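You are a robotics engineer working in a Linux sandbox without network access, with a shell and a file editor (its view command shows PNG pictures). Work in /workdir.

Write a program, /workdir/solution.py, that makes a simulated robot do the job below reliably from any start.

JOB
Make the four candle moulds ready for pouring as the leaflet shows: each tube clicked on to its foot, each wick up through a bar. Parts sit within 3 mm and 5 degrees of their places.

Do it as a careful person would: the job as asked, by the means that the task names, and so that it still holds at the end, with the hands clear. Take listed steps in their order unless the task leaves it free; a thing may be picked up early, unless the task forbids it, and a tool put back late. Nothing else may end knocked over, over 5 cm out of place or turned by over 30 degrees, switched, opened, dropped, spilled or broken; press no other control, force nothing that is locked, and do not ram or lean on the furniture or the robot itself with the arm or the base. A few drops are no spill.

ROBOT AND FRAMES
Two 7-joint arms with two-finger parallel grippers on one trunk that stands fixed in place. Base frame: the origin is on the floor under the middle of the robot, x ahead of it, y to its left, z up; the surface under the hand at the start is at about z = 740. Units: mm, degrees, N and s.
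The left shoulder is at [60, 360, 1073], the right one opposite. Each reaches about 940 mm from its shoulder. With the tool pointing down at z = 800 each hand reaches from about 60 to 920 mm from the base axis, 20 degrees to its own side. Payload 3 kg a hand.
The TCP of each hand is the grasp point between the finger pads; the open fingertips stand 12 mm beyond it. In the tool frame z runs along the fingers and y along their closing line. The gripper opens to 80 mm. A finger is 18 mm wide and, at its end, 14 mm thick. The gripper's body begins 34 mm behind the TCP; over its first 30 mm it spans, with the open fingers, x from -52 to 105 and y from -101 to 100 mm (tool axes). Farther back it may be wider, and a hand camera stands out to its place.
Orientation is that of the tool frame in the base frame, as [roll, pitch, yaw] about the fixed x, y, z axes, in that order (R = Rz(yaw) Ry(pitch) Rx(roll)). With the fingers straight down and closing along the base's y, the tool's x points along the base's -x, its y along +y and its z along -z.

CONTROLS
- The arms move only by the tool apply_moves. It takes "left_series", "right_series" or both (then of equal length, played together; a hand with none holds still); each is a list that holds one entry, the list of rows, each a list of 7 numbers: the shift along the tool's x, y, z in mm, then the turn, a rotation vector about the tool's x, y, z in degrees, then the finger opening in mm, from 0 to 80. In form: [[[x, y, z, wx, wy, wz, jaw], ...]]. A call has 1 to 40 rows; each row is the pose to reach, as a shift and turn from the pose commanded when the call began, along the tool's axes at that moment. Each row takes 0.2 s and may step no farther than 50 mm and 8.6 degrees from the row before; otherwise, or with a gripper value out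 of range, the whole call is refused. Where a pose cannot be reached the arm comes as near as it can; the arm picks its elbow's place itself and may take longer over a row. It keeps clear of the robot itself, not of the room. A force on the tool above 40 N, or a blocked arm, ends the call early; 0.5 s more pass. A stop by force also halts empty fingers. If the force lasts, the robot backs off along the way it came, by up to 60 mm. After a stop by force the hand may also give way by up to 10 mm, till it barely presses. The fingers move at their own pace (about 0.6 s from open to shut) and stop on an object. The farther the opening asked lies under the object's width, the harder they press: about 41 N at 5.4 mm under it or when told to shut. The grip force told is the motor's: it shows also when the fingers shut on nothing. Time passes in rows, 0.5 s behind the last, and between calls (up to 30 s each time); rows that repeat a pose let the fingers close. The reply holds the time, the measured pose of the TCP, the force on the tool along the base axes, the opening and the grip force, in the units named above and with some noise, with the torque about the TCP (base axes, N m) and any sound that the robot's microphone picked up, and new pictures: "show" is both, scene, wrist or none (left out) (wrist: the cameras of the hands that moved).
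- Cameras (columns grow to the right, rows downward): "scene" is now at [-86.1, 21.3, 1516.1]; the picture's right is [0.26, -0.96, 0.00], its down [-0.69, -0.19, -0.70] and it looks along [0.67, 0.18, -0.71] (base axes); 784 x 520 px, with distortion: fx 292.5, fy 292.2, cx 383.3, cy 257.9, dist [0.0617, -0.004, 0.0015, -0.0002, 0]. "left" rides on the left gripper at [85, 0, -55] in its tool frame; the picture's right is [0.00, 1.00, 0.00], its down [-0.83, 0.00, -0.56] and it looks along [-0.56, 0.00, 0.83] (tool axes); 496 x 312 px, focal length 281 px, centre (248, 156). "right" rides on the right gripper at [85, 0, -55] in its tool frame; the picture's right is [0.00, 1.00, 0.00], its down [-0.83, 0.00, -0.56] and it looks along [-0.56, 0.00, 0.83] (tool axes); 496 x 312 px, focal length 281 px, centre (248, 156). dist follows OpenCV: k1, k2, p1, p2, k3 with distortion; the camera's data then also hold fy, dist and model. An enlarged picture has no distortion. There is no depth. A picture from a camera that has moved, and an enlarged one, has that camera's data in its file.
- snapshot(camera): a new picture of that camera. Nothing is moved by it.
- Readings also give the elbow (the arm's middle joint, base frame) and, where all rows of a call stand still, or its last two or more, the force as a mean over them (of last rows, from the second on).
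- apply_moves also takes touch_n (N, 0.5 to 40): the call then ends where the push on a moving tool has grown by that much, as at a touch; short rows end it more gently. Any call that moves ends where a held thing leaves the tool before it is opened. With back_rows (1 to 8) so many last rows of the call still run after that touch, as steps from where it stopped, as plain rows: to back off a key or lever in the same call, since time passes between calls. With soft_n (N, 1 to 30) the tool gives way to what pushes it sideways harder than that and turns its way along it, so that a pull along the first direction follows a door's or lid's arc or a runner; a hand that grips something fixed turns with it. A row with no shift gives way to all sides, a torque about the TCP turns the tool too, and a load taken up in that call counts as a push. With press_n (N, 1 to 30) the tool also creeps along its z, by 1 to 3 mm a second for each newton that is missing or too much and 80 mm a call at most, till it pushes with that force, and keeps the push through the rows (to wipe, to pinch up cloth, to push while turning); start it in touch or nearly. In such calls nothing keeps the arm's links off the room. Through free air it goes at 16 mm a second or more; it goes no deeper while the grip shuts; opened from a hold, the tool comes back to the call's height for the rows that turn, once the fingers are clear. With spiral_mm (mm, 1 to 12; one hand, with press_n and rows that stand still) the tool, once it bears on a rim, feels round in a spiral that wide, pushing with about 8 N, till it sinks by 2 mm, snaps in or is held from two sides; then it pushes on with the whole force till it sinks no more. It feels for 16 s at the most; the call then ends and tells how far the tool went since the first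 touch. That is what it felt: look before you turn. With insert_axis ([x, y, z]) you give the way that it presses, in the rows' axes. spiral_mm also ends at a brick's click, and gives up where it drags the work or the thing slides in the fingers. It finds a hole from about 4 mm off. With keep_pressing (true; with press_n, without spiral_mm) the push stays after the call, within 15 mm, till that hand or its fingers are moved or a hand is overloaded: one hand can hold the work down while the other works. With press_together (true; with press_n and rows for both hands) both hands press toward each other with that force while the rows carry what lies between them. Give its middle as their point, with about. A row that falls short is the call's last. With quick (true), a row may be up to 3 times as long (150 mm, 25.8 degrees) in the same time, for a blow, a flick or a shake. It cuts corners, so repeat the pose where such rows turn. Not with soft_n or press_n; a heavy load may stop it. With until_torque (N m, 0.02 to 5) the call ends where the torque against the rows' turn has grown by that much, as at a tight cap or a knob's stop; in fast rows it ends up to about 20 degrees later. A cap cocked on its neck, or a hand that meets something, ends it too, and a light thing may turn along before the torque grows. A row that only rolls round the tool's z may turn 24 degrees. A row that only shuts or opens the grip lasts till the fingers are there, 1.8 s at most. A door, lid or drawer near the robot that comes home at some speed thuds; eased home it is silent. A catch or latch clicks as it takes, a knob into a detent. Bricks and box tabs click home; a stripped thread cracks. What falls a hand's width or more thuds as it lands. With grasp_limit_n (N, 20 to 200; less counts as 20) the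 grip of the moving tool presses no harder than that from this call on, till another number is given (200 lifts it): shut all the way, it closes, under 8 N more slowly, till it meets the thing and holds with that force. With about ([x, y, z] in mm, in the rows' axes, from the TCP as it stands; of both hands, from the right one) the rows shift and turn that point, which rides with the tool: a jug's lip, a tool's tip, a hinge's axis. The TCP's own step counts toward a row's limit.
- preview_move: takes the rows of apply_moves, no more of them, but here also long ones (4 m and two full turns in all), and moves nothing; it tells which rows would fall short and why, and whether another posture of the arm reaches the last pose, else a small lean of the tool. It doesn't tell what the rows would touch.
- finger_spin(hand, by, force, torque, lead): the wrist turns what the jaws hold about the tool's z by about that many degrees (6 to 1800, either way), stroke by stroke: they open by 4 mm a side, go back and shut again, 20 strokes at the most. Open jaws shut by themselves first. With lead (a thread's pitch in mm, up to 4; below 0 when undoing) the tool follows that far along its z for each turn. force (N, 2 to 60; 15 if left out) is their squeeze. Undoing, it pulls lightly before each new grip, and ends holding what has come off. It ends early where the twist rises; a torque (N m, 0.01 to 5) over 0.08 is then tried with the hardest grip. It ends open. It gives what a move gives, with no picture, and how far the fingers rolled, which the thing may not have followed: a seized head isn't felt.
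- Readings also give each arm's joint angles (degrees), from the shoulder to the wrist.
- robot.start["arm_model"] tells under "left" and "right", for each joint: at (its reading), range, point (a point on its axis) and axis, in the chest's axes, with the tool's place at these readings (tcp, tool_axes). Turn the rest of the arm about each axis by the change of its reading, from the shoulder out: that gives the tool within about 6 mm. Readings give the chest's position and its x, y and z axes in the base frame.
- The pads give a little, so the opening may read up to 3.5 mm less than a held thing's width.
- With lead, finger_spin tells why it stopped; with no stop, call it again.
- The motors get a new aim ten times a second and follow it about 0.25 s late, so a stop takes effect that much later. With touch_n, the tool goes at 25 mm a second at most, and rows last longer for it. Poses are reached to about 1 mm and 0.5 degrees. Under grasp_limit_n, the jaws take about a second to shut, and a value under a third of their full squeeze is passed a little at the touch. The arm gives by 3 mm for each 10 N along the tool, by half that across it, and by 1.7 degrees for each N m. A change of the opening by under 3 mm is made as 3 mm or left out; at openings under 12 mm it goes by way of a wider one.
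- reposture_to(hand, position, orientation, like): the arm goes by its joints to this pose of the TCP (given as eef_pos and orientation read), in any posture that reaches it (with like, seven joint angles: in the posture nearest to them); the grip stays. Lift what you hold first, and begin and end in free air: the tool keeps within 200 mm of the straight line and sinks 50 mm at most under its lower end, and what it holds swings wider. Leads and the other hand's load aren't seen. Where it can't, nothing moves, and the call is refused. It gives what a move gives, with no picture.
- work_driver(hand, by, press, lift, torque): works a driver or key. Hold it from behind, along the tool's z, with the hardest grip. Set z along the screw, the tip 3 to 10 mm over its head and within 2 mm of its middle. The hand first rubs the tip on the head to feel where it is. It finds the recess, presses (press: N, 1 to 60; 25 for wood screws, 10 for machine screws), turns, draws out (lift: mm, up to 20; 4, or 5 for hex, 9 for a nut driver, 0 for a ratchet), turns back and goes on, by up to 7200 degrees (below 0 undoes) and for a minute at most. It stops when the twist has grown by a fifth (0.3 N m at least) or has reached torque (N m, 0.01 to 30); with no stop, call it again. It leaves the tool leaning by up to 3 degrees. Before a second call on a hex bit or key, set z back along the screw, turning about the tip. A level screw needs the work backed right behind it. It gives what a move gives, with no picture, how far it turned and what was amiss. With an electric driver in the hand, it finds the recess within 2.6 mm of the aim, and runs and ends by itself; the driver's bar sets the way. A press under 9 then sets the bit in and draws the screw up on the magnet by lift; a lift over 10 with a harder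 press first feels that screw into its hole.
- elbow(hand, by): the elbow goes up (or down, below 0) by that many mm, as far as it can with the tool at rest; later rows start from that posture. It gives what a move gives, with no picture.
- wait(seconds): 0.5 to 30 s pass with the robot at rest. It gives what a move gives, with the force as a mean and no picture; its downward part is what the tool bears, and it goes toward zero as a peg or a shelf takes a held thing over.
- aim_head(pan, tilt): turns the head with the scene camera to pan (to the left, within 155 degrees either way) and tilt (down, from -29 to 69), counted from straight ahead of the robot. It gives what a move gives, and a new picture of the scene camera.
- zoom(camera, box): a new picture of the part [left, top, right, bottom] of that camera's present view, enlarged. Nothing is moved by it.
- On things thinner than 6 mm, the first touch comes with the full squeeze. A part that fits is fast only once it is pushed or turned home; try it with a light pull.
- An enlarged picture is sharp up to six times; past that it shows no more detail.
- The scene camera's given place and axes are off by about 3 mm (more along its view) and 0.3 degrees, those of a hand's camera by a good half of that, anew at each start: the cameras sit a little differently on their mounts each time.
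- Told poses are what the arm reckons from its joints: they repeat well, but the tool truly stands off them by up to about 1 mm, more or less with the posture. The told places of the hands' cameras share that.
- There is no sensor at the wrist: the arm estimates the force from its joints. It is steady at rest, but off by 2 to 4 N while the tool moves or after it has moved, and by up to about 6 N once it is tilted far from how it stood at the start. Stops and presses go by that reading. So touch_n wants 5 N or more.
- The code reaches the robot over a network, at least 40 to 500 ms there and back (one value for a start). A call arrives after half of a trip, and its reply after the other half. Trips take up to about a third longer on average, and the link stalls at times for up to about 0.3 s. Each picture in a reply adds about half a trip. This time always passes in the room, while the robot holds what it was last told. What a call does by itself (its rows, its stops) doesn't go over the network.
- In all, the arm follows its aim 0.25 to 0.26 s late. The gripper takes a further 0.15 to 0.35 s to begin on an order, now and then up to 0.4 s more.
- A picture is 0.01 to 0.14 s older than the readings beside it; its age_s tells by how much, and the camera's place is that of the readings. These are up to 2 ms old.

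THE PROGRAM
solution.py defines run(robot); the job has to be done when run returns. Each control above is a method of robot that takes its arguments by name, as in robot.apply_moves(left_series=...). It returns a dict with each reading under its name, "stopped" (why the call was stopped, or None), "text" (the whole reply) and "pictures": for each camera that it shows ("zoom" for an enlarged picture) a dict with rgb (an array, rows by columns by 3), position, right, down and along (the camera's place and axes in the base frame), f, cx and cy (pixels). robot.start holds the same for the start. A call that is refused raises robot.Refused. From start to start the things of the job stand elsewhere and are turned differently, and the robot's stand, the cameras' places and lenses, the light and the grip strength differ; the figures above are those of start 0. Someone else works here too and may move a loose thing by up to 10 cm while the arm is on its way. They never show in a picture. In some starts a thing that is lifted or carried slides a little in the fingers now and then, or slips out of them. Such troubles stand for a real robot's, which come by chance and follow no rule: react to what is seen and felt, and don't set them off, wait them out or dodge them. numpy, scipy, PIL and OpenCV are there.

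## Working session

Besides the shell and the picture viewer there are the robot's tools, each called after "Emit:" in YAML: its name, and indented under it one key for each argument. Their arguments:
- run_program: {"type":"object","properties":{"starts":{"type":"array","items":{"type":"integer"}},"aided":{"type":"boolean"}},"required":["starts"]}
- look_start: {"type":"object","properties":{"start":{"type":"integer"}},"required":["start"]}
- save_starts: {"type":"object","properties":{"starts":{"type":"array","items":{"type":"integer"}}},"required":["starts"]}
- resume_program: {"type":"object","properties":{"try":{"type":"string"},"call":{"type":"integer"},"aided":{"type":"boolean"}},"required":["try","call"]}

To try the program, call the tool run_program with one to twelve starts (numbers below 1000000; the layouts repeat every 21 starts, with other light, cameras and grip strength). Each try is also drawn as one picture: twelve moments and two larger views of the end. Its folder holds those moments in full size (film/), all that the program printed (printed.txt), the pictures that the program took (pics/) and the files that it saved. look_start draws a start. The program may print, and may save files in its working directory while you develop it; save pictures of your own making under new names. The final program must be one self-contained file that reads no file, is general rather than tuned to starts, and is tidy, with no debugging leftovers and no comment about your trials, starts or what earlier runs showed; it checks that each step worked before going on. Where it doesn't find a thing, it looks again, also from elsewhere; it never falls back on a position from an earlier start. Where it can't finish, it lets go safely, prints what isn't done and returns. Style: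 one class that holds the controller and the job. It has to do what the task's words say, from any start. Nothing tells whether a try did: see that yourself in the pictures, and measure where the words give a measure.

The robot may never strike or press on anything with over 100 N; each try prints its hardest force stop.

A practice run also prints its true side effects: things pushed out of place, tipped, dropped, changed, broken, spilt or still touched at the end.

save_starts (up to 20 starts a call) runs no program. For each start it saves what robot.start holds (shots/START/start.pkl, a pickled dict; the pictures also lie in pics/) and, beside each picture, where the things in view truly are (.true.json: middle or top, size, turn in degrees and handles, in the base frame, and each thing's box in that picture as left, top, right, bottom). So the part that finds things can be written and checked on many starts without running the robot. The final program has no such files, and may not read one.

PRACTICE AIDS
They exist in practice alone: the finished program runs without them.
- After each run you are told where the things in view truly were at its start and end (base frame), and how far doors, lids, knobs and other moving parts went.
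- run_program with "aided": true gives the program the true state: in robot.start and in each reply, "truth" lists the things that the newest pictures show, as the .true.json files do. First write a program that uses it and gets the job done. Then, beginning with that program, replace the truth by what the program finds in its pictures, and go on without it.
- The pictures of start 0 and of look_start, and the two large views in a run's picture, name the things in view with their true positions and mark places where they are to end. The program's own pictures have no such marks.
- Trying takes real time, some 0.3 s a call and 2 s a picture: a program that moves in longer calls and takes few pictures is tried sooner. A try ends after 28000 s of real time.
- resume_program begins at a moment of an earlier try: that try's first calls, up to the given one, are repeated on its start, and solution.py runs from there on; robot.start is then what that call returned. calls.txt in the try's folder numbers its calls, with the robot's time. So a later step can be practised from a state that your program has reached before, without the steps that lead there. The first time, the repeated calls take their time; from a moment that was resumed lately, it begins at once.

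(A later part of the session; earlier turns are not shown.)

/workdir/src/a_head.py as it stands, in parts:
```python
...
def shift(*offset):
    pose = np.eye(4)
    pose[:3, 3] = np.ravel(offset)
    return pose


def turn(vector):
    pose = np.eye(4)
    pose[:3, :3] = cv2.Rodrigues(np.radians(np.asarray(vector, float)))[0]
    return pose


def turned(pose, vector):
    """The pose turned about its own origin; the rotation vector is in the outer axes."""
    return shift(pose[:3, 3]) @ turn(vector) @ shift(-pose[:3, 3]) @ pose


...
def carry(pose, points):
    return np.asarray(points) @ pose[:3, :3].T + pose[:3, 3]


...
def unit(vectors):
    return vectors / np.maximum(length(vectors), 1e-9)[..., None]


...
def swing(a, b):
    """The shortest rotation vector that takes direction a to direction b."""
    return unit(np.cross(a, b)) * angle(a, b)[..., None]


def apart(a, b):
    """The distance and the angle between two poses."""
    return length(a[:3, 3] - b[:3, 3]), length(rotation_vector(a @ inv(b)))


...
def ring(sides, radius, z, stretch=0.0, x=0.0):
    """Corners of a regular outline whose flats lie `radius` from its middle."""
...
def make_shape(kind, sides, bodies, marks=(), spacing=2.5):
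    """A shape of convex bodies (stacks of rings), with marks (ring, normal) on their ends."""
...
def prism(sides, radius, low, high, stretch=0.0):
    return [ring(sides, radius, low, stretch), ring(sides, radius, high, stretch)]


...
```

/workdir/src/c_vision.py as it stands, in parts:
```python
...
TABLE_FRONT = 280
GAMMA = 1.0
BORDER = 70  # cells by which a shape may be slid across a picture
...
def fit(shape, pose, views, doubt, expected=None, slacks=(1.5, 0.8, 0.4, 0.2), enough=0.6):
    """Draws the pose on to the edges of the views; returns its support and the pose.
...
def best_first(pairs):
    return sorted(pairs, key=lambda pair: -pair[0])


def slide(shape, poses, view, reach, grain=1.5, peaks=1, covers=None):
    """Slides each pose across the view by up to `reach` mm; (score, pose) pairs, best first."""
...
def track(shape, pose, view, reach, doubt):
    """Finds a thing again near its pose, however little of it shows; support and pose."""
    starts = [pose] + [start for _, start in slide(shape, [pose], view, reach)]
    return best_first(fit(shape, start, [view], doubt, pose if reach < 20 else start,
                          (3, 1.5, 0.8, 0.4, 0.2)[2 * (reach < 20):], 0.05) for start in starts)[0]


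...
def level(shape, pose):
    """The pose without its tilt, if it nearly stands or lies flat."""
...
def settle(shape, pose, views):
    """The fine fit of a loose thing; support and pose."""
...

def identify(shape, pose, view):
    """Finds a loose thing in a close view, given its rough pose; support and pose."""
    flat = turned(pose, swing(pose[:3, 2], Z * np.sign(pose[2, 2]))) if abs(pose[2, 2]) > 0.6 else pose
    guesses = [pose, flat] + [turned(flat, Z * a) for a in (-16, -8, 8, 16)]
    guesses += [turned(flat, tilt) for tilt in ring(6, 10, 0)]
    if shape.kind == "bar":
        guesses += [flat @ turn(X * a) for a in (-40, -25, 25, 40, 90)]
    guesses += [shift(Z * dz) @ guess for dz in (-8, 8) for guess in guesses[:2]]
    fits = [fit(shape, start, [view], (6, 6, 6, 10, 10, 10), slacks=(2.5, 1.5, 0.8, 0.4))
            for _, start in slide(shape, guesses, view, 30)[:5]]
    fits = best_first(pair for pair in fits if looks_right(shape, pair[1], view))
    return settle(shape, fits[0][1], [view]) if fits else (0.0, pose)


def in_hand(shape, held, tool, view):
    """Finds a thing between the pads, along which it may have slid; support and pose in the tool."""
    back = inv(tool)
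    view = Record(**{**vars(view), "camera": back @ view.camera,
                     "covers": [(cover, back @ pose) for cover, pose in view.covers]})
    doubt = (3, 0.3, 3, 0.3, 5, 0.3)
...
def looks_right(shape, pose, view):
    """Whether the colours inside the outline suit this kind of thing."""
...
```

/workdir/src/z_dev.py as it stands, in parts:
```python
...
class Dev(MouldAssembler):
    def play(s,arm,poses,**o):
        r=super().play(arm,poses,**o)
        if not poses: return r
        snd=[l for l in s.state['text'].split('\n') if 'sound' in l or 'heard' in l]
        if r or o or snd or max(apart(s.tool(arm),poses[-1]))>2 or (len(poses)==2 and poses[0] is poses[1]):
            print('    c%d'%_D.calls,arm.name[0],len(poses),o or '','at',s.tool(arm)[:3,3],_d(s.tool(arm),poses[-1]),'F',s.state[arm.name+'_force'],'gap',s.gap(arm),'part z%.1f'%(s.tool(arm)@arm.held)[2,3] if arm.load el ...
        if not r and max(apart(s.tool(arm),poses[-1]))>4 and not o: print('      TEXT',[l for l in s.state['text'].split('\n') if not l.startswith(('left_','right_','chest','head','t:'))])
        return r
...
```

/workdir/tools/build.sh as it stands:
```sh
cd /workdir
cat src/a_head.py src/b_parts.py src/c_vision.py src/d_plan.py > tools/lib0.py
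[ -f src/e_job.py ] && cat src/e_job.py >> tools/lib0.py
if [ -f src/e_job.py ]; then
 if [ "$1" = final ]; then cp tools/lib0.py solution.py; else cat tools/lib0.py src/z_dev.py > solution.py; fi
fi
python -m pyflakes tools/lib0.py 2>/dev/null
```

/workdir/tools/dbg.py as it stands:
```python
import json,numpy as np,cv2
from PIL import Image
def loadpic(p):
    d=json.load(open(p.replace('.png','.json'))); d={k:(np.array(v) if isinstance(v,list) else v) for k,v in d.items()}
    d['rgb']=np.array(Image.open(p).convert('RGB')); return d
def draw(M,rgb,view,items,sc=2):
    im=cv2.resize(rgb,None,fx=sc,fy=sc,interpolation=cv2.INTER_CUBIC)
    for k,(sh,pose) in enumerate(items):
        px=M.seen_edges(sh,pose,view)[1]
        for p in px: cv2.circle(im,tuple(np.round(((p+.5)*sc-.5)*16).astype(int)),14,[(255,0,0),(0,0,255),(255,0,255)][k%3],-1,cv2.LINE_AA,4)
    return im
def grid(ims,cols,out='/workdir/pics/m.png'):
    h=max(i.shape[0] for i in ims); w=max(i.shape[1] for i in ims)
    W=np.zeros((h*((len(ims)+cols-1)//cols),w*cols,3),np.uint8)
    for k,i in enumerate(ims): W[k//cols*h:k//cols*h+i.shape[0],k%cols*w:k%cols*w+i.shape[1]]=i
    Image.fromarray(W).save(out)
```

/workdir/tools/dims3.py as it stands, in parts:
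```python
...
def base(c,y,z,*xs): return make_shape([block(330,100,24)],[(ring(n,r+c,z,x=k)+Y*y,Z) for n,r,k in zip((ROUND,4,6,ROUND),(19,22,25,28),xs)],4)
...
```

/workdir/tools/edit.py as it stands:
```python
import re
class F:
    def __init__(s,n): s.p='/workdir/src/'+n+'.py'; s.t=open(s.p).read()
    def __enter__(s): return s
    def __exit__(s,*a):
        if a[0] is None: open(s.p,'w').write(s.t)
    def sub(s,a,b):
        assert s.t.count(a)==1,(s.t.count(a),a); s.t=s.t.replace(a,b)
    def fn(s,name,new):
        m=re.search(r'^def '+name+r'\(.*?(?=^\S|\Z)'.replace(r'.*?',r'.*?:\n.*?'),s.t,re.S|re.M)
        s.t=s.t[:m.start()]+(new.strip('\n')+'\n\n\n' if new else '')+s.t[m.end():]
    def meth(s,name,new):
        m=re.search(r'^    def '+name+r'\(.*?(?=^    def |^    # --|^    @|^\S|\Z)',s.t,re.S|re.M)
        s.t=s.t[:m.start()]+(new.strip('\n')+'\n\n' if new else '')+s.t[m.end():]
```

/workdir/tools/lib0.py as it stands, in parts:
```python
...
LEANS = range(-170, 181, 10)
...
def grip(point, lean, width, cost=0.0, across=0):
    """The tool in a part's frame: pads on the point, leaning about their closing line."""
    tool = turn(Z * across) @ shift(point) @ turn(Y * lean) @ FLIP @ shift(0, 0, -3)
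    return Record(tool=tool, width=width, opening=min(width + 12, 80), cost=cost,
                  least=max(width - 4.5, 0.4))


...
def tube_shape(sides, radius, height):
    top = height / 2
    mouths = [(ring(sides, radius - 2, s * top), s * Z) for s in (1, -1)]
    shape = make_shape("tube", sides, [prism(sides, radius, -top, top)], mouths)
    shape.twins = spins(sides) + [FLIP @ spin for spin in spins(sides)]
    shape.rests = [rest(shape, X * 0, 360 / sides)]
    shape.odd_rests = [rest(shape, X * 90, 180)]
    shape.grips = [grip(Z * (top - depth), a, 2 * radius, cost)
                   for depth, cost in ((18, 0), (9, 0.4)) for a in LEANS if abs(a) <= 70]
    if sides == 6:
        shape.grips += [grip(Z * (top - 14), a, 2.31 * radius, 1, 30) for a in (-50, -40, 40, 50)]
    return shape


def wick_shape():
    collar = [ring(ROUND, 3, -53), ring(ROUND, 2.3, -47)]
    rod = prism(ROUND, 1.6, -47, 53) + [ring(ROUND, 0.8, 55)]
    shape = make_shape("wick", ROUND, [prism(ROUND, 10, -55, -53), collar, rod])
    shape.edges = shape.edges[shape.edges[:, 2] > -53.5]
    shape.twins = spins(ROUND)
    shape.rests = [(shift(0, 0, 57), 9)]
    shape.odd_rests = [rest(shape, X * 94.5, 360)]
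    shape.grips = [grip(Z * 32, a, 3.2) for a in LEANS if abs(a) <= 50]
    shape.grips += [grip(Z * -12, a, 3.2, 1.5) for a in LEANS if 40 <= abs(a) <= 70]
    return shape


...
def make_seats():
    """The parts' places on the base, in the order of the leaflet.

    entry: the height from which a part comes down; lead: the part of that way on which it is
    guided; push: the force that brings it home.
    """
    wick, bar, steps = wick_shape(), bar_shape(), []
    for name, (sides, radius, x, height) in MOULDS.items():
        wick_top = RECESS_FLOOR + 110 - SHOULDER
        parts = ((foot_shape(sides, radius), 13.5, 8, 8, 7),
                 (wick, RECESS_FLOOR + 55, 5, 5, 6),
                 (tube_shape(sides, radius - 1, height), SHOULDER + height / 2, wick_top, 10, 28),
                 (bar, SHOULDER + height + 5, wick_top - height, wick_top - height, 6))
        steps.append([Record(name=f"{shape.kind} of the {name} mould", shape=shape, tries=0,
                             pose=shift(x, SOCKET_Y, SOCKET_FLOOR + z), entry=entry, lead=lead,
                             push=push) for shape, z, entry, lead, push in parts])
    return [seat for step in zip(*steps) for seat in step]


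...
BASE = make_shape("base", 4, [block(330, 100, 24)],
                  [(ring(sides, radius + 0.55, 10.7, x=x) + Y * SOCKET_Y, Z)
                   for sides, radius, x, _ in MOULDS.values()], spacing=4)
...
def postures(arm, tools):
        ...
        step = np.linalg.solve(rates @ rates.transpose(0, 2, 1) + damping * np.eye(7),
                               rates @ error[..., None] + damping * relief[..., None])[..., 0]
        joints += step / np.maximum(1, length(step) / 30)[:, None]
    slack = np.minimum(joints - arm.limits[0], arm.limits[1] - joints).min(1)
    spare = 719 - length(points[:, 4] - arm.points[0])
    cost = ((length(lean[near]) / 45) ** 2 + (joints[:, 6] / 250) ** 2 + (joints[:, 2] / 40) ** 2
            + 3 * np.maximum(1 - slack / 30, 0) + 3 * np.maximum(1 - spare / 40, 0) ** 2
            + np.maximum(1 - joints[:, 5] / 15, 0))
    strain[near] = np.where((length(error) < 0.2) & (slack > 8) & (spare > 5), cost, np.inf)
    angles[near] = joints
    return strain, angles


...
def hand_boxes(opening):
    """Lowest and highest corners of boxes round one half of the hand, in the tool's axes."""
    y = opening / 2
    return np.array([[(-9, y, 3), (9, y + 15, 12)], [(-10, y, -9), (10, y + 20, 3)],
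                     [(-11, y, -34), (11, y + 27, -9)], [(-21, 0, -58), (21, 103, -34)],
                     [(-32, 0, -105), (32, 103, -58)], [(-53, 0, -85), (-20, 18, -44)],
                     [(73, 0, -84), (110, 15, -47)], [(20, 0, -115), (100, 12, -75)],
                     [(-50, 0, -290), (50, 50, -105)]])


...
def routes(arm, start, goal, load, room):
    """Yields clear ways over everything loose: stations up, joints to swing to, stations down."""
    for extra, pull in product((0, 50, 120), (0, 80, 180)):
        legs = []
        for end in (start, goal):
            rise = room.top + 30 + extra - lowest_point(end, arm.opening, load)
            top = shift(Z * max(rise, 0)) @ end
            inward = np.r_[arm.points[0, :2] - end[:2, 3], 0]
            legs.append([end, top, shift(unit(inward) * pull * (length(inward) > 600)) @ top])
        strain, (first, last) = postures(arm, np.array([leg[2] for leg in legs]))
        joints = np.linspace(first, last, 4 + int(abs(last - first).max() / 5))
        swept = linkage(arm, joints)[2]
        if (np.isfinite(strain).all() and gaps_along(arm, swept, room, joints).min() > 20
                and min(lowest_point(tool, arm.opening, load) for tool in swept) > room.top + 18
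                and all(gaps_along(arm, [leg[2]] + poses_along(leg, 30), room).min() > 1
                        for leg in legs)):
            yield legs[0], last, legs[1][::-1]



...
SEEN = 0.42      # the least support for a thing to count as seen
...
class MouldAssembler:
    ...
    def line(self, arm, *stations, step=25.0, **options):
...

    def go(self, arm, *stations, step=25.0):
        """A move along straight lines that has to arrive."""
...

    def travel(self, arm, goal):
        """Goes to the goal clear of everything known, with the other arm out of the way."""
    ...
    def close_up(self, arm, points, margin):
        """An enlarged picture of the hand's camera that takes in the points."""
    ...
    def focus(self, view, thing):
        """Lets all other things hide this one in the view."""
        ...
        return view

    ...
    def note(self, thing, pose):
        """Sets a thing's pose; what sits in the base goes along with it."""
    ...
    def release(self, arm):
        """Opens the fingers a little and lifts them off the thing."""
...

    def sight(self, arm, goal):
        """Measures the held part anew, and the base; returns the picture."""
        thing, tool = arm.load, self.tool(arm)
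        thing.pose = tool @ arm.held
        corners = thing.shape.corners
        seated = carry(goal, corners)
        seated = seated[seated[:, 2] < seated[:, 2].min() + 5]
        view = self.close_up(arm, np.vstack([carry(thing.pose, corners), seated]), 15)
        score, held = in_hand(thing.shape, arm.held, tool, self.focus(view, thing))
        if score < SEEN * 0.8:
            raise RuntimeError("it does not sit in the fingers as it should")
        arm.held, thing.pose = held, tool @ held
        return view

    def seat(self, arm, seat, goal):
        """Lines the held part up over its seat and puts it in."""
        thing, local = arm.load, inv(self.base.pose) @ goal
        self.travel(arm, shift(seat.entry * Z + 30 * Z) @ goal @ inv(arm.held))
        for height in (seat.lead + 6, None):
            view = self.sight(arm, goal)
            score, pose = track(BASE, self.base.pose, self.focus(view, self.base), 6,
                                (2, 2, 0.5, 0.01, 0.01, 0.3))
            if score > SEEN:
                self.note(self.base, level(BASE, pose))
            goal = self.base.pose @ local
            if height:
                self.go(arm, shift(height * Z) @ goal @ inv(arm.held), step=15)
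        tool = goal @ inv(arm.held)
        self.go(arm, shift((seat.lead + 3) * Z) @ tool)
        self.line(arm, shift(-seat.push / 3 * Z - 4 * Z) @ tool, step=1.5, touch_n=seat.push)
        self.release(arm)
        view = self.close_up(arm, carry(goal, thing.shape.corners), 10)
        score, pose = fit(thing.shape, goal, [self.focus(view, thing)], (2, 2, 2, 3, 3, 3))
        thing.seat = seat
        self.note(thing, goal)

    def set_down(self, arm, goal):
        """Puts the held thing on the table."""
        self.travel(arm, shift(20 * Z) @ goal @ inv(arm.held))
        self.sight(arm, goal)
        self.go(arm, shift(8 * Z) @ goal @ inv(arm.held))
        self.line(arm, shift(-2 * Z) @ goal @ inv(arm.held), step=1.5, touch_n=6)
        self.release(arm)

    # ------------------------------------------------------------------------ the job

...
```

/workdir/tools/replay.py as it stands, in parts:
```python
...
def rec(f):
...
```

```bash
cd /workdir && sed -i 's/^GAMMA = 1.0/GAMMA = 1.7/' src/c_vision.py && bash tools/build.sh && cat > /tmp/t.py <<'EOF'
import sys; sys.path.insert(0,'/workdir/tools')
from replay import *
def tb(sides,ro,ri,h):
    return make_shape('tube',sides,[prism(sides,ro,-h/2,h/2)],[(ring(sides,ri,s*h/2),s*Z) for s in(1,-1)])
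ims=[]
for ids,sides,r0,h in (((68,69),40,27,62),((75,76,78,79),4,21,82)):
    R=[rec('/workdir/runs/012_start9/o/%03d.pkl'%i) for i in ids]
    for wall in (1.85,2,2.2,2.4):
      o=[]
      for d in (0,.25,.5):
        sh=tb(sides,r0+d,r0+d-wall,h); e=[]
        for r in R:
            P=r.res[1]; P=turned(P,swing(P[:3,2],Z)); z=min((740+h/2,748+h/2),key=lambda z:abs(z+2-P[2,3]))
            s,p=fit(sh,P,r.views[-1:],(4,4,4,.01,.01,5),slacks=(3,1.5,.8,.4,.2,.2)); e.append((s,p[2,3]-z))
            if wall==2 and d==.25 and len(ims)<6: ims.append(draw(M,r.views[-1].rgb,r.views[-1],[(sh,p)],2))
        o.append(np.mean(e,0))
      print(sides,wall,*o)
grid([ims[i][30:-30,200:-200] for i in (1,3,5)],3)
EOF
python /tmp/t.py
```

```text
0 basetrac -0.6±0.6(0.80) footiden -0.7±0.1(0.82) footsett -0.5±0.1(0.82) wickiden 0.6±0.1(0.75) wicksett 1.4±1.2(0.74) wickin_h 3.7±0.7(0.79) tube4iden 3.2±0.0(0.60) tube4sett 3.3±0.0(0.66) tube6iden 3.2±0.7(0.69) tube6sett 2.5±0.5(0.65)
1 basetrac -0.7±0.6(0.80) footiden -0.5±0.1(0.84) footsett -0.4±0.1(0.83) wickiden 0.4±0.1(0.78) wicksett 0.2±0.1(0.78) wickin_h 1.9±0.7(0.80) tube4iden 2.4±0.0(0.75) tube4sett 2.5±0.0(0.72) tube6iden 2.6±0.6(0.76) tube6sett 1.8±0.0(0.71)
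1.5 basetrac -0.7±0.6(0.79) footiden -0.5±0.1(0.84) footsett -0.3±0.1(0.83) wickiden 0.3±0.1(0.78) wicksett 0.2±0.1(0.78) wickin_h 1.1±0.6(0.80) tube4iden 2.5±0.0(0.79) tube4sett 2.4±0.0(0.74) tube6iden 2.1±0.4(0.78) tube6sett 1.6±0.1(0.74)
2 basetrac -0.9±0.9(0.78) footiden -0.4±0.2(0.84) footsett -0.3±0.2(0.83) wickiden 0.1±0.1(0.78) wicksett 0.1±0.2(0.78) wickin_h 0.3±0.6(0.79) tube4iden 2.4±0.0(0.81) tube4sett 2.1±0.0(0.75) tube6iden 2.0±0.5(0.78) tube6sett 1.5±0.1(0.77)
```

View /workdir/pics/m.png

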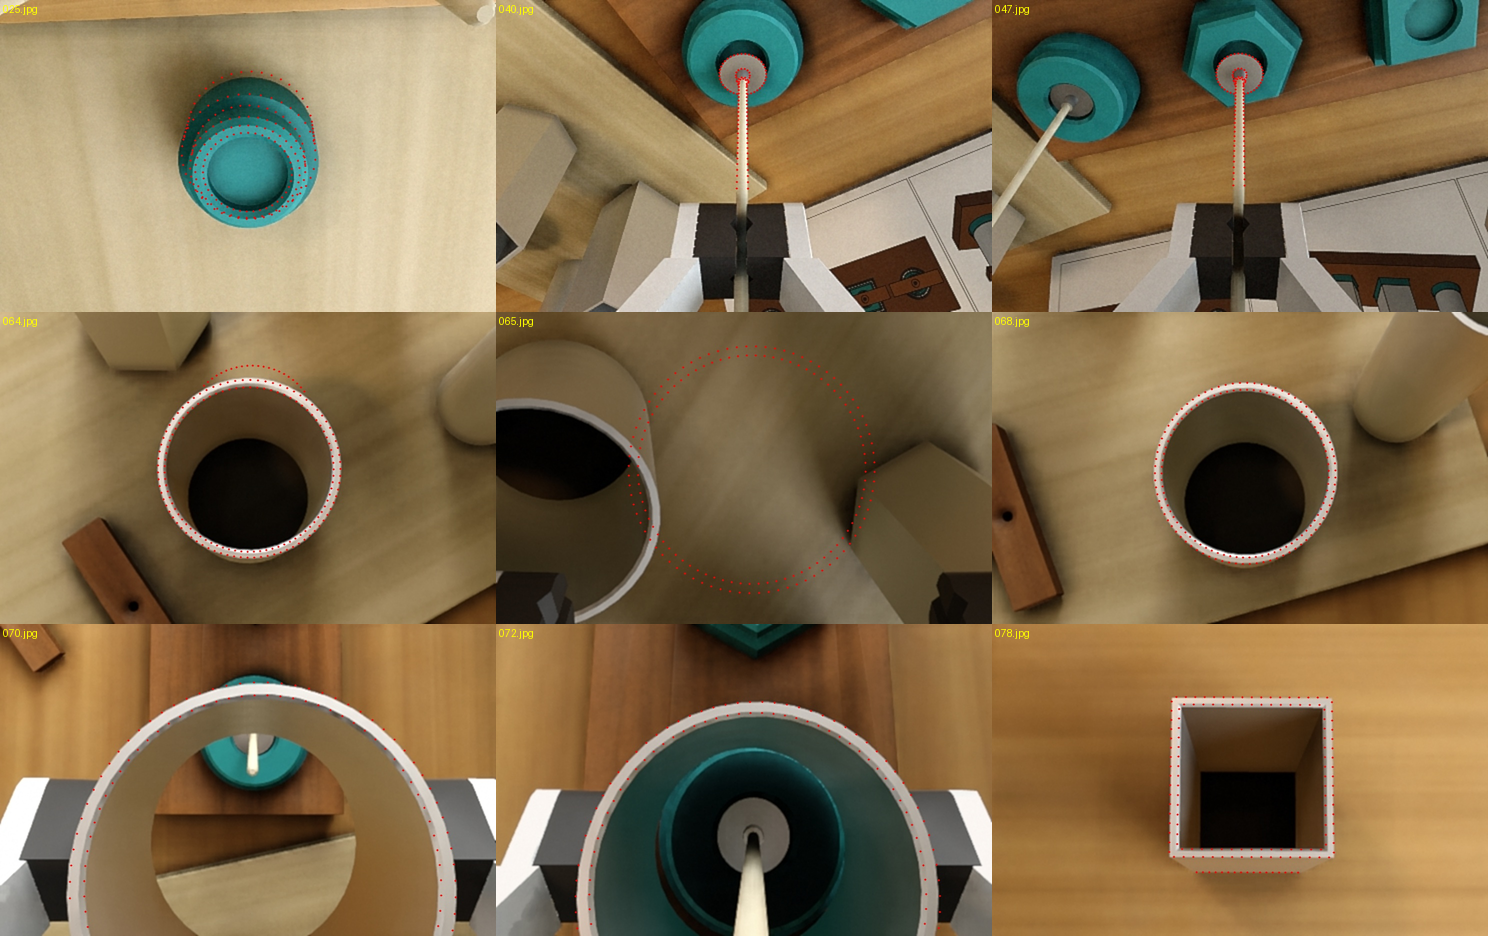

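```bash
cd /workdir; sed -i 's/^python -m pyflakes.*/python -m py_compile solution.py/' tools/build.sh; bash tools/build.sh; cat > /tmp/t.py <<'EOF'
import sys; sys.path.insert(0,'/workdir/tools')
from replay import *
def tb(sides,ro,ri,h):
    return make_shape('tube',sides,[prism(sides,ro,-h/2,h/2)],[(ring(sides,ri,s*h/2),s*Z) for s in(1,-1)])
for ids,sides,r0,h in (((68,69),40,27,62),((75,76,78,79),4,21,82)):
    R=[rec('/workdir/runs/012_start9/o/%03d.pkl'%i) for i in ids]
    for wall in (1.85,2,2.2,2.4):
      o=[]
      for d in (0,.2,.4):
        sh=tb(sides,r0+d,r0+d-wall,h); e=[]
        for r in R:
            P=r.res[1]; P=turned(P,swing(P[:3,2],Z)); z=min((740+h/2,748+h/2),key=lambda z:abs(z+2-P[2,3]))
            s,p=fit(sh,P,r.views[-1:],(4,4,4,.01,.01,5),slacks=(3,1.5,.8,.4,.2,.2)); e.append((s,p[2,3]-z))
        o.append(np.mean(e,0))
      print(sides,wall,*o)
EOF
python /tmp/t.py
```

```text
40 1.85 [0.72 2.26] [0.7  1.29] [0.67 0.48]
40 2 [0.77 2.41] [0.76 1.24] [ 0.74 -0.01]
40 2.2 [0.81 2.37] [0.83 1.32] [0.85 0.25]
40 2.4 [0.77 2.84] [0.8  1.81] [0.84 0.76]
4 1.85 [0.74 2.35] [0.75 1.3 ] [0.73 0.27]
4 2 [0.77 1.82] [0.77 0.69] [ 0.75 -0.46]
4 2.2 [0.82 2.08] [0.84 0.93] [ 0.83 -0.21]
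4 2.4 [0.81 2.39] [0.85 1.27] [0.86 0.14]
```

```bash
cd /workdir && python - <<'EOF'
import sys; sys.path.insert(0,'/workdir/tools')
from edit import F
with F('b_parts') as f:
    f.sub("ring(sides, radius - 2, s * top)","ring(sides, radius - 2.45, s * top)")
    f.sub("tube_shape(sides, radius - 1, height)","tube_shape(sides, radius - 0.5, height)")
    f.sub("collar, rod])","collar, rod], spacing=1.5)")
    f.sub("[grip(Z * -12, a, 3.2, 1.5) for a in LEANS if 40 <= abs(a) <= 70]","[grip((6 * np.sign(a), 0, -15), a, 3.2, 1.5)\n                    for a in LEANS if 50 <= abs(a) <= 70]")
with F('d_plan') as f:
    f.sub("[(73, 0, -84), (110, 15, -47)], [(20, 0, -115), (100, 12, -75)],\n                     [(-50","[(73, 0, -84), (100, 15, -47)], [(100, 0, -84), (110, 15, -55)],\n                     [(20, 0, -115), (100, 12, -75)], [(-50")
    f.sub("(spare > 5)","(spare > 3)")
    f.sub("product((0, 50, 120), (0, 80, 180))","product((0, 15, 35, 70, 130), (0, 80, 180))")
    f.sub("room.top + 30 + extra","room.top + 22 + extra"); f.sub("room.top + 18","room.top + 14"); f.sub(".min() > 20",".min() > 14")
with F('c_vision') as f:
    f.fn('identify','''
def identify(shape, pose, view):
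    """Finds a loose thing in a close view, given its rough pose; support and pose."""
    up = pose[:3, 2]
    flat = turned(pose, swing(up, Z * np.sign(up[2]))) if abs(up[2]) > 0.6 else pose
    sight = unit(pose[:3, 3] - view.camera[:3, 3])
    guesses = [shift(k * sight) @ guess for k in (0, -8, 8) for guess in (pose, flat)]
    guesses += [turned(flat, twist) for twist in [*ring(6, 11, 0), *np.outer((-16, -8, 8, 16), Z)]]
    if shape.kind == "bar":
        guesses += [flat @ turn(X * a) for a in (-40, -25, 25, 40, 90)]
    best = 0.0, pose
    for reach in (30, 6):
        fits = [fit(shape, start, [view], (6, 6, 6, 10, 10, 10), slacks=slacks)
                for _, start in slide(shape, guesses, view, reach, 1.2)[:4]
                for slacks in ((2.5, 1.5, 0.8, 0.4), (1, 0.7, 0.4))]
        best = best_first([best] + [pair for pair in fits if looks_right(shape, pair[1], view)])[0]
        guesses = [shift((best[1] - guesses[0])[:3, 3]) @ guess for guess in guesses]
    return settle(shape, best[1], [view]) if best[0] else best
''')
with F('e_job') as f:
    f.meth('sight','''
    def sight(self, arm, goal):
        """Measures how the part sits in the fingers; returns the picture, which shows its goal."""
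        thing, tool = arm.load, self.tool(arm)
        corners = carry(goal, thing.shape.corners)
        foot = corners[:, 2] < corners[:, 2].min() + 12
        held = carry(tool @ arm.held, thing.shape.corners[foot | (thing.shape.kind != "wick")])
        view = self.close_up(arm, np.vstack([held, corners[foot]]), 14)
        score, arm.held = in_hand(thing.shape, arm.held, tool, self.focus(view, thing))
        thing.pose = tool @ arm.held
        if score < SEEN:
            raise RuntimeError("it does not sit in the fingers as it should")
        return view

    def lower(self, arm, goal, force):
        """Lowers the held thing till it bears with that force; returns its height over the goal."""
        tool = goal @ inv(arm.held)
        give = -0.15 * (force + 8) * (Z + tool[2, 2] * tool[:3, 2])
        self.line(arm, tool, shift(give) @ tool, step=1.5, touch_n=force)
        return (self.tool(arm) @ arm.held - goal)[2, 3]

    def line_up(self, arm, goal):
        """Brings the held thing exactly to a pose in free air."""
        for _ in range(4):
            if max(apart(self.tool(arm) @ arm.held, goal)) > 0.25:
                self.go(arm, goal @ inv(arm.held), step=15)

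    def part_in(self, seat):
        return next((thing for thing in self.things if thing.seat is seat), None)
''')
    f.meth('seat','''
    def seat(self, arm, seat, goal):
        """Lines the held part up over its seat and puts it in."""
        thing, local = arm.load, inv(self.base.pose) @ goal
        kind = thing.shape.kind
        self.travel(arm, shift((seat.entry + 20) * Z) @ goal @ inv(arm.held)
                    @ shift(0, 32 * (kind == "bar"), 0))
        for close in (False, True):
            view = self.sight(arm, shift(seat.lead * Z * (kind == "bar")) @ goal)
            score, pose = track(BASE, self.base.pose, self.focus(view, self.base), 6,
                                (2, 2, 0.05, 0.01, 0.01, 0.1))
            if score > SEEN:
                self.note(self.base, level(BASE, pose))
            goal = self.base.pose @ local
            if kind == "bar" and not close:
                wick = self.part_in(self.seats[self.seats.index(seat) - 8])
                score, pose = track(wick.shape, wick.pose, self.focus(view, wick), 3,
                                    (1, 1, 0.01, 0.01, 0.01, 0.01))
                offset = (pose - goal)[:3, 3] * (1, 1, 0)
            elif kind != "bar":
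                offset = 0 * Z
            self.line_up(arm, shift((seat.lead + 5) * Z + offset) @ goal)
        print("  rest", self.lower(arm, shift(offset) @ goal, 7))
        if kind == "tube":
            print("  rest", self.lower(arm, goal, 30))
        self.release(arm)
        view = self.close_up(arm, carry(goal, thing.shape.corners), 10)
        score, pose = fit(thing.shape, goal, [self.focus(view, thing)], (2, 2, 2, 3, 3, 3))
        thing.seat = seat
        self.note(thing, goal)
''')
    f.sub("self.seats[self.seats.index(seat) - 8]","seat.wick")
with F('b_parts') as f:
    f.sub("    return [seat for step in zip","        steps[-1][3].wick = steps[-1][1]\n    return [seat for step in zip")
with F('z_dev') as f:
    f.sub("if 'sound' in l or 'heard' in l]","if 'sound' in l or 'heard' in l or 'click' in l]")
EOF
bash tools/build.sh; tools/lg 9 | grep c255 | cut -c150-
```

```text
g left the tool; the commanded pose is now the measured one ['heard: thud']
```

Emit:
run_program:
  starts: [18,2,13]
  aided: true

```text
start 18: the program ran to its end; ended at 461 s after 314 calls; force stops 0; side effects: none; picture: runs/013_start18/film.png
truly, at the start (base frame, mm): mould base middle [664.0, 162.0, 752.0], turned 169.0 degrees; slim mould foot middle [715.0, 547.0, 761.0], turned -78.0 degrees; tabbed wick middle [617.0, 566.0, 806.0], turned -78.0 degrees; wick bar middle [617.0, -158.0, 753.0], turned 174.0 degrees; square mould foot middle [665.0, 614.0, 761.0], turned 74.0 degrees; tabbed wick middle [629.0, 512.0, 806.0], turned -78.0 degrees; wick bar middle [871.0, -206.0, 753.0], turned -118.0 degrees; hexagon mould foot middle [802.0, 506.0, 761.0], turned 20.0 degrees; tabbed wick middle [640.0, 457.0, 806.0], turned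 -78.0 degrees; wick bar middle [512.0, -198.0, 745.0], turned 115.0 degrees; wide mould foot middle [817.0, 646.0, 761.0], turned 7.0 degrees; tabbed wick middle [652.0, 402.0, 806.0], turned -78.0 degrees; wick bar middle [557.0, -17.0, 749.0], turned 70.0 degrees; slim mould tube middle [863.0, -362.0, 788.0], turned 86.0 degrees; square mould tube middle [782.0, -49.0, 789.0], turned -119.0 degrees; hexagon mould tube middle [718.0, -100.0, 784.0], turned -79.0 degrees
truly, at the end (base frame, mm): mould base middle [664.0, 162.0, 752.0], turned 169.0 degrees; slim mould foot middle [784.0, 133.0, 769.0], turned -92.0 degrees; tabbed wick middle [785.0, 133.0, 833.0], turned -114.0 degrees; wick bar middle [617.0, -158.0, 753.0], turned 174.0 degrees; square mould foot middle [706.0, 148.0, 769.0], turned 169.0 degrees; tabbed wick middle [706.0, 148.0, 833.0], turned -98.0 degrees; wick bar middle [871.0, -206.0, 753.0], turned -118.0 degrees; hexagon mould foot middle [625.0, 165.0, 769.0], turned -11.0 degrees; tabbed wick middle [626.0, 164.0, 833.0], turned -107.0 degrees; wick bar middle [512.0, -198.0, 745.0], turned 115.0 degrees; wide mould foot middle [543.0, 181.0, 769.0], turned 98.0 degrees; tabbed wick middle [543.0, 182.0, 833.0], turned -115.0 degrees; wick bar middle [557.0, -17.0, 749.0], turned 70.0 degrees; slim mould tube middle [784.0, 133.0, 823.0], turned 125.0 degrees; square mould tube middle [782.0, -49.0, 789.0], turned -119.0 degrees; hexagon mould tube middle [718.0, -100.0, 784.0], turned -79.0 degrees

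start 2: the program ran to its end; ended at 569 s after 368 calls; force stops 0; side effects: none; picture: runs/013_start2/film.png
truly, at the start (base frame, mm): mould base middle [721.0, 183.0, 752.0], turned -89.0 degrees; slim mould foot middle [750.0, 552.0, 761.0], turned -28.0 degrees; tabbed wick middle [631.0, 585.0, 806.0], turned -80.0 degrees; wick bar middle [808.0, -135.0, 753.0], turned 94.0 degrees; square mould foot middle [800.0, 638.0, 761.0], turned -66.0 degrees; tabbed wick middle [640.0, 530.0, 806.0], turned -80.0 degrees; wick bar middle [584.0, 48.0, 745.0], turned -148.0 degrees; hexagon mould foot middle [747.0, 464.0, 761.0], turned -58.0 degrees; tabbed wick middle [650.0, 474.0, 806.0], turned -80.0 degrees; wick bar middle [567.0, 228.0, 745.0], turned -35.0 degrees; wide mould foot middle [733.0, 793.0, 753.0], turned 146.0 degrees; tabbed wick middle [659.0, 419.0, 806.0], turned -80.0 degrees; wick bar middle [724.0, -322.0, 745.0], turned 18.0 degrees; slim mould tube middle [893.0, -338.0, 788.0], turned 64.0 degrees; square mould tube middle [803.0, -75.0, 789.0], turned -78.0 degrees; hexagon mould tube middle [715.0, -94.0, 784.0], turned -78.0 degrees
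truly, at the end (base frame, mm): mould base middle [721.0, 183.0, 752.0], turned -89.0 degrees; slim mould foot middle [724.0, 306.0, 769.0], turned -129.0 degrees; wick bar middle [808.0, -135.0, 753.0], turned 94.0 degrees; square mould foot middle [726.0, 226.0, 769.0], turned -179.0 degrees; tabbed wick middle [726.0, 226.0, 833.0], turned -112.0 degrees; wick bar middle [584.0, 48.0, 745.0], turned -148.0 degrees; hexagon mould foot middle [727.0, 144.0, 769.0], turned 151.0 degrees; tabbed wick middle [727.0, 144.0, 833.0], turned -104.0 degrees; wick bar middle [567.0, 228.0, 745.0], turned -35.0 degrees; wide mould foot middle [729.0, 61.0, 769.0], turned 92.0 degrees; tabbed wick middle [729.0, 61.0, 833.0], turned -112.0 degrees; wick bar middle [724.0, -322.0, 745.0], turned 18.0 degrees; slim mould tube middle [724.0, 306.0, 822.0], turned -118.0 degrees; square mould tube middle [726.0, 226.0, 816.0], turned -179.0 degrees; hexagon mould tube middle [715.0, -94.0, 784.0], turned -78.0 degrees; wide mould tube middle [729.0, 61.0, 806.0], turned 174.0 degrees

start 13: the program ran to its end; ended at 574 s after 338 calls; force stops 0; side effects: none; picture: runs/013_start13/film.png
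truly, at the start (base frame, mm): mould base middle [715.0, 130.0, 752.0], turned -90.0 degrees; slim mould foot middle [715.0, 498.0, 761.0], turned -78.0 degrees; tabbed wick middle [617.0, 517.0, 806.0], turned -78.0 degrees; wick bar middle [746.0, -60.0, 753.0], turned -1.0 degrees; square mould foot middle [603.0, 239.0, 753.0], turned 180.0 degrees; tabbed wick middle [629.0, 462.0, 806.0], turned -78.0 degrees; wick bar middle [764.0, -322.0, 751.0], turned 139.0 degrees; hexagon mould foot middle [758.0, 349.0, 761.0], turned -173.0 degrees; tabbed wick middle [640.0, 407.0, 806.0], turned -78.0 degrees; wick bar middle [569.0, 114.0, 745.0], turned 153.0 degrees; wide mould foot middle [724.0, 576.0, 761.0], turned -106.0 degrees; tabbed wick middle [652.0, 352.0, 806.0], turned -78.0 degrees; wick bar middle [696.0, -410.0, 745.0], turned -167.0 degrees; slim mould tube middle [615.0, 1.0, 788.0], turned 44.0 degrees; square mould tube middle [798.0, -129.0, 789.0], turned -80.0 degrees; hexagon mould tube middle [709.0, -144.0, 784.0], turned -80.0 degrees
truly, at the end (base frame, mm): mould base middle [715.0, 130.0, 752.0], turned -90.0 degrees; slim mould foot middle [719.0, 253.0, 769.0], turned -179.0 degrees; wick bar middle [746.0, -60.0, 753.0], turned -1.0 degrees; square mould foot middle [720.0, 174.0, 769.0], turned 90.0 degrees; tabbed wick middle [721.0, 174.0, 833.0], turned -112.0 degrees; wick bar middle [764.0, -322.0, 751.0], turned 139.0 degrees; hexagon mould foot middle [720.0, 91.0, 769.0], turned 150.0 degrees; tabbed wick middle [720.0, 91.0, 833.0], turned -101.0 degrees; wick bar middle [569.0, 114.0, 745.0], turned 153.0 degrees; wide mould foot middle [720.0, 7.0, 769.0], turned 168.0 degrees; tabbed wick middle [721.0,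 7.0, 833.0], turned -110.0 degrees; wick bar middle [696.0, -410.0, 745.0], turned -167.0 degrees; slim mould tube middle [719.0, 253.0, 822.0], turned 64.0 degrees; square mould tube middle [720.0, 174.0, 816.0], turned -180.0 degrees; hexagon mould tube middle [709.0, -144.0, 784.0], turned -80.0 degrees; wide mould tube middle [721.0, 8.0, 806.0], turned -104.0 degrees
```

```bash
cd /workdir; for s in 18 2 13; do echo "--- $s"; tools/lg $s | grep -E "^[a-z]|rest|heard" | cut -c1-150 | awk '/rest/{printf "%.1f ", $2; next}{print}'; done; tools/lg 2 | sed -n '/tube of the wide/,/bar of the hex/p' | grep -v "track base" | cut -c1-150; tools/lg 13 | grep "in_hand wick" | cut -c1-130
```

```text
--- 18
0.4 0.1 0.6 0.6 2.0 2.2 1.3 2.4 2.4  c262 r 10 T30} at [541.9 181.8 820.4] d[-2.5 2.1 10] r[-0.1 0.1 0.1] F [-6.7 -3.7 23.3] gap 53.7 part z805.0 ['heard: snap']
1.0 tube of the wide mould: the right arm did not arrive (out of reach)
tube of the hexagon mould: no grip reaches it
tube of the square mould: no grip reaches it
1.8 1.5 tube of the slim mould: the right arm did not arrive (out of reach)
bar of the wide mould: no grip reaches it
bar of the hexagon mould: no grip reaches it
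bar of the square mould: no grip reaches it
bar of the slim mould: no grip reaches it
--- 2
0.4 0.5 0.8 0.1 1.4 1.5 1.8 1.7 1.6 1.5 tube of the wide mould: the right arm did not arrive (out of reach)
tube of the hexagon mould: no grip reaches it
1.5 1.2 tube of the square mould: the right arm did not arrive (out of reach)
1.2  c351 l 10 T30} at [726 305.5 862.3] d[1.6 -0.1 11.2] r[0 -0.5 -0.3] F [-5.2 0.9 16.4] gap 35.9 part z820.7 ['heard: snap']
-0.2 tube of the slim mould: the left arm did not arrive (out of reach)
bar of the wide mould: no grip reaches it
bar of the hexagon mould: no grip reaches it
bar of the square mould: no grip reaches it
bar of the slim mould: no grip reaches it
--- 13
0.2 0.0 0.8 0.4 1.6 1.1 1.7 1.5 2.4 1.5 tube of the wide mould: the right arm did not arrive (out of reach)
tube of the hexagon mould: no grip reaches it
1.3 0.7 tube of the square mould: the right arm did not arrive (out of reach)
1.3  c325 l 11 T30} at [719.8 252.5 862.2] d[1.4 -0.7 11.1] r[-0.1 -0.1 0.2] F [-3.9 -0.6 20.5] gap 35.6 part z821.3 ['heard: snap']
-0.3 tube of the slim mould: the left arm did not arrive (out of reach)
bar of the wide mould: no grip reaches it
bar of the hexagon mould: no grip reaches it
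bar of the square mould: no grip reaches it
bar of the slim mould: no grip reaches it
== tube of the wide mould t324 call 233 cpu23
 plan right cost2.4 direct w55 pick [756 -172 791 39 8 54] place [727 58 819 40 12 88] 1.0s
 identify tube 0.82 [748.8 -170.1 778] tilt0.0 yaw3.5 d[-6.4 0.6 2.7] r[0.3 1.1 8] E[33.8 -76.1 -6] yaw-78 tilt0 #060
 plan right cost2.4 direct w55 pick [749 -172 793 40 9 57] place [727 58 819 40 12 88] 1.0s
 settle tube 0.78 [749 -170.3 778.2] tilt0.0 yaw3.5 d[0.2 -0.2 0.3] r[0 0 0] E[34 -76.3 -5.8] yaw-78 tilt0 #061
 c242 r 9 T12} at [749.7 -172.3 794.1] d[0.1 -0.2 0.6] r[0 -0.1 -0.2] F [-0.8 2.3 4.9] gap 67.0 
 c243 r 2 at [749.7 -172.4 794] d[0 -0.1 -0.1] r[0 0 -0.1] F [-0.5 2.0 4.7] gap 53.5 
 in_hand tube 0.85 [727.5 59.5 938.4] tilt0.2 yaw-29.2 d[-0.1 0.1 -0.4] r[0 -0.2 0] E[-75.5 134.5 149.4] yaw-78 tilt0 #062
 in_hand tube 0.85 [729.3 58.4 818.7] tilt0.3 yaw-28.7 d[-0.4 0.4 -0.3] r[0 -0.2 0] E[-73.7 133.4 29.7] yaw-78 tilt0 #064
 c258 r 14 T7} at [728.2 57.7 821.2] d[-0.1 -0.6 5.2] r[0 0 -0.2] F [-1.8 1.1 5.0] gap 53.5 part z805.6 TOUCH 
 rest 1.6260849870949414
 c259 r 10 T30} at [728.6 58.5 821.1] d[-0.1 -1.4 10.5] r[-0.1 0.1 0.2] F [-7.9 -4.5 22.6] gap 53.5 part z805.5 
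 rest 1.522763423056972
 c260 r 2 at [728.5 58.2 821.3] d[-0.1 -0.3 0.2] r[0.1 -0.1 0] F [-2.2 0.1 3.1] gap 67.5 
 c261 r 6 at [727.9 59.8 870.4] d[-0.6 1.6 -10.9] r[0 0 0] F [-1.7 1.3 4.4] gap 67.5 
 TEXT ["right joints allow a turn about the tool's z of: [30.0 -360.0]"]
tube of the wide mould: the right arm did not arrive (out of reach)
== tube of the hexagon mould t370 call 261 cpu25
tube of the hexagon mould: no grip reaches it
== tube of the square mould t370 call 261 cpu28
 plan right cost8.2 RELAY w43 pick [805 -75 814 -9 -1 11] place [400 0 807 -10 6 -108] 0.6s
 identify tube 0.74 [804.4 -76.1 787.5] tilt0.0 yaw12.1 d[-1 -0.8 -0.3] r[0.8 -0.7 0.2] E[1.4 -1.1 -1.5] yaw-78 tilt0 #066
 plan right cost8.2 RELAY w43 pick [804 -76 813 -10 -1 10] place [400 0 807 -10 6 -108] 0.6s
 settle tube 0.69 [804.3 -76 787.9] tilt0.0 yaw12.1 d[-0.1 0.1 0.4] r[0 0 0.1] E[1.3 -1 -1.1] yaw-78 tilt0 #067
 c269 r 10 T12} at [803.6 -75.9 813.3] d[-0.2 0.2 -0.5] r[0 0.1 0.2] F [-1.0 -0.7 2.1] gap 55.4 
 c270 r 2 at [803.7 -75.8 813.4] d[0.1 0.1 0.1] r[0 0 0] F [-1.1 -0.6 2.1] gap 42.1 
 in_hand tube 0.88 [399.6 0 800.5] tilt0.3 yaw135.1 d[-0.5 0.2 -0.2] r[0.1 0.3 0.1] E[-0.4 0 -0.5] yaw45 tilt0 #068
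 c277 r 8 T6} at [400.8 -0.7 805.5] d[-0.2 -0.1 1.7] r[0.3 -0.1 0.1] F [-0.9 1.9 3.1] gap 42.1 part z780.2 TOUCH 
 c278 r 2 at [400.8 -0.7 805.5] d[0 0 0] r[0 0 0] F [-0.6 2.0 2.8] gap 55.1 
 plan right cost5.4 direct w43 pick [401 2 805 50 0 1] place [724 224 839 50 -17 -99] 0.6s
 identify tube 0.84 [399.8 -1 779.8] tilt0.0 yaw135.1 d[-0.1 -1 -0.5] r[-0.3 0.1 0] E[-0.2 -1 -1.2] yaw45 tilt0 #069
 plan right cost5.4 direct w43 pick [401 1 805 50 0 1] place [724 224 839 50 -17 -99] 0.7s
 settle tube 0.72 [400.1 -0.7 780.2] tilt0.0 yaw135.1 d[0.3 0.2 0.5] r[0 0 0] E[0.1 -0.7 -0.8] yaw45 tilt0 #070
 c287 r 9 T12} at [401.5 1.7 805.6] d[-0.2 0.8 0.4] r[0.2 0.1 0.1] F [-1.1 0.1 1.5] gap 55.1 
 c288 r 2 at [401.4 1.8 805.7] d[-0.1 0.1 0.1] r[0 0 0] F [-1.8 0.5 1.4] gap 42.1 
 in_hand tube 0.89 [725 224.1 948.2] tilt0.4 yaw-88.9 d[-0.5 0.7 -1] r[0 0 -0.1] E[0 -0.9 -0.8] yaw-179 tilt0 #071
 in_hand tube 0.89 [727.4 225.4 828.2] tilt0.3 yaw-88.6 d[-0.2 -0.4 0.1] r[0 0 -0.1] E[0.4 -0.6 -0.8] yaw-179 tilt0 #073
 c303 r 15 T7} at [724.5 225.2 840.9] d[-0.6 0.7 4.7] r[-0.3 0.1 -0.1] F [-2.9 -0.9 4.5] gap 42.1 part z815.5 TOUCH 
 rest 1.5234352099442958
 c304 r 9 T30} at [724.7 225.6 840.6] d[-2.1 1.1 9.3] r[-0.1 0.1 0.1] F [-8.6 -6.7 16.6] gap 42.1 part z815.2 
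 rest 1.2219435674852548
 c305 r 2 at [724.4 225.7 840.8] d[-0.3 0.1 0.2] r[0 -0.1 0.1] F [-2.7 -1.8 2.8] gap 55.1 
 c306 r 6 at [725.9 223.7 891.6] d[1.5 -2 -9.2] r[0 0 -0.1] F [-1.7 -1.7 3.0] gap 55.1 
 TEXT ["right joints allow a turn about the tool's z of: [240.0 -110.0]"]
tube of the square mould: the right arm did not arrive (out of reach)
== tube of the slim mould t446 call 306 cpu31
 plan right cost4.3 RELAY w37 pick [899 -339 819 -20 -1 8] place [401 -1 820 -20 11 -114] 0.7s
 identify tube 0.74 [893.8 -338.9 786.8] tilt0.0 yaw-4.5 d[-6 0.2 0.8] r[0.3 0.4 0] E[0.8 -0.9 -1.2] yaw64 tilt0 #075
 plan right cost4.1 RELAY w37 pick [893 -339 820 -20 -1 8] place [401 -1 820 -20 11 -114] 0.7s
 settle tube 0.67 [893.9 -338.8 786.9] tilt0.0 yaw-4.5 d[0.1 0.1 0.2] r[0 0 0] E[0.9 -0.8 -1.1] yaw64 tilt0 #076
 c314 r 9 T12} at [892.4 -338.5 820] d[-0.5 0.3 0.2] r[-0.2 0 0.1] F [-1.2 -0.5 2.9] gap 48.9 
 c315 r 2 at [892.5 -338.7 820.1] d[0.1 -0.2 0.1] r[0 0 -0.4] F [-1.6 -0.9 3.5] gap 35.9 
 in_hand tube 0.64 [400.8 -0.9 807.4] tilt0.8 yaw120.2 d[0 0.2 0.1] r[0 0.4 0] E[-0.2 1.1 -1.6] yaw-172 tilt0 #077
 c322 r 8 T6} at [402.1 -1.5 820.2] d[1.1 0 1.4] r[0.1 0.1 0.1] F [-1.6 2.8 3.6] gap 35.9 part z786.9 TOUCH 
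 c323 r 2 at [402.1 -1.5 820.3] d[0 0 0.1] r[0 0 0] F [-1.6 2.9 3.6] gap 48.9 
 plan left cost0.9 direct w37 pick [401 0 829 0 0 2] place [724 304 863 0 0 6] 0.6s
 identify tube 0.79 [401.9 -1 785.9] tilt0.0 yaw112.1 d[0.8 -1.1 -1.1] r[-0.1 -0.1 -8] E[0.9 -1 -2.1] yaw-172 tilt0 #078
 plan left cost0.9 direct w37 pick [402 -1 828 0 0 -6] place [724 304 863 0 0 6] 0.5s
 settle tube 0.73 [401.7 -0.9 786.6] tilt0.0 yaw112.1 d[-0.2 0.1 0.8] r[0 0 0] E[0.7 -0.9 -1.4] yaw-172 tilt0 #079
 c334 l 9 T12} at [402 -1.3 828.5] d[0.3 -0.4 -0.1] r[-0.2 -0.1 -0.2] F [0.6 -1.2 0.6] gap 49.4 
 c335 l 2 at [401.6 -1.2 828.6] d[-0.4 0.1 0.1] r[0 0 0.3] F [-0.8 -0.8 0.8] gap 35.9 
 in_hand tube 0.68 [724.4 304.6 956.1] tilt0.9 yaw166.3 d[0.2 -0.1 0] r[0 0.8 0] E[1.4 0.6 -1.9] yaw-118 tilt0 #080
 in_hand tube 0.75 [722.5 305.7 836.3] tilt0.6 yaw166.3 d[0.6 0.2 -0.4] r[0 -0.6 0] E[0.5 -0.3 -1.7] yaw-118 tilt1 #082
 c350 l 15 T7} at [724.9 306 863.7] d[0.5 0.4 5.7] r[-0.3 0.1 0.2] F [-0.9 -0.1 -0.5] gap 35.9 part z822.1 TOUCH 
 rest 1.16048161868855
 c351 l 10 T30} at [726 305.5 862.3] d[1.6 -0.1 11.2] r[0 -0.5 -0.3] F [-5.2 0.9 16.4] gap 35.9 part z820.7 ['heard: snap']
 rest -0.24667539814629436
 c352 l 2 at [725.8 305.7 862.6] d[-0.2 0.2 0.3] r[-0.1 0.2 0] F [-1.0 0.3 -1.9] gap 48.9 
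 c353 l 6 at [723.7 305.5 911.2] d[-2.1 -0.2 -11.4] r[0 -0.1 0] F [-0.6 0.3 -1.9] gap 48.9 
 TEXT ["left joints allow a turn about the tool's z of: [240.0 -140.0]"]
tube of the slim mould: the left arm did not arrive (out of reach)
== bar of the wide mould t525 call 353 cpu35
 plan right cost8.8 RELAY w18 pick [562 33 753 2 -1 8] place [421 -19 753 0 0 -2] 1.2s
 identify bar 0.78 [586.8 48.6 737.1] tilt3.5 yaw31.8 d[2 1.1 -6.9] r[-0.8 2.6 -0.2] E[2.8 0.6 -7.9] yaw-148 tilt0 #084
bar of the wide mould: no grip reaches it
== bar of the hexagon mould t536 call 359 cpu40
 in_hand wick 0.78 [721.5 7.8 858.6] tilt0.3 yaw-45.2 d[-0.2 0.4 -0.8] r[0.1 0.6 0] E[-0.5 0.8 1.6] yaw-110 tilt0 #036
 in_hand wick 0.78 [719.5 8 841.9] tilt0.8 yaw-44.8 d[0 -0.2 0.4] r[0.1 -0.5 0] E[-0.5 1 0.9] yaw-110 tilt1 #038
 in_hand wick 0.80 [719 92.9 861.3] tilt0.2 yaw-44.8 d[1.1 0.2 -3.5] r[0 0.6 0] E[-1 -0.1 1.3] yaw-102 tilt0 #043
 in_hand wick 0.79 [719.1 91.8 842.3] tilt0.4 yaw-44.8 d[0.4 0.1 0.3] r[0 -0.6 0] E[-0.9 0.8 1.3] yaw-102 tilt0 #045
 in_hand wick 0.81 [719.5 176.1 858.7] tilt0.6 yaw-44.8 d[0.2 0.4 -1] r[-0.1 0.6 0] E[-0.5 0.1 1.7] yaw-111 tilt0 #052
 in_hand wick 0.80 [718.6 173.4 842.8] tilt0.2 yaw-44.8 d[-0.1 0 -0.3] r[0.1 -0.5 0] E[-1.4 0.4 1.8] yaw-111 tilt0 #054
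 in_hand wick 0.78 [719.8 252.6 859] tilt0.6 yaw-14.8 d[-0.4 0.3 -1.1] r[0.1 0.7 0] E[-0.2 0.6 2] yaw-104 tilt0 #059
 in_hand wick 0.79 [719.3 253.2 842.7] tilt0.2 yaw-15.3 d[0.3 -0.1 0.3] r[0.1 -0.3 0] E[-0.7 0.2 1.7] yaw-105 tilt1 #061
```

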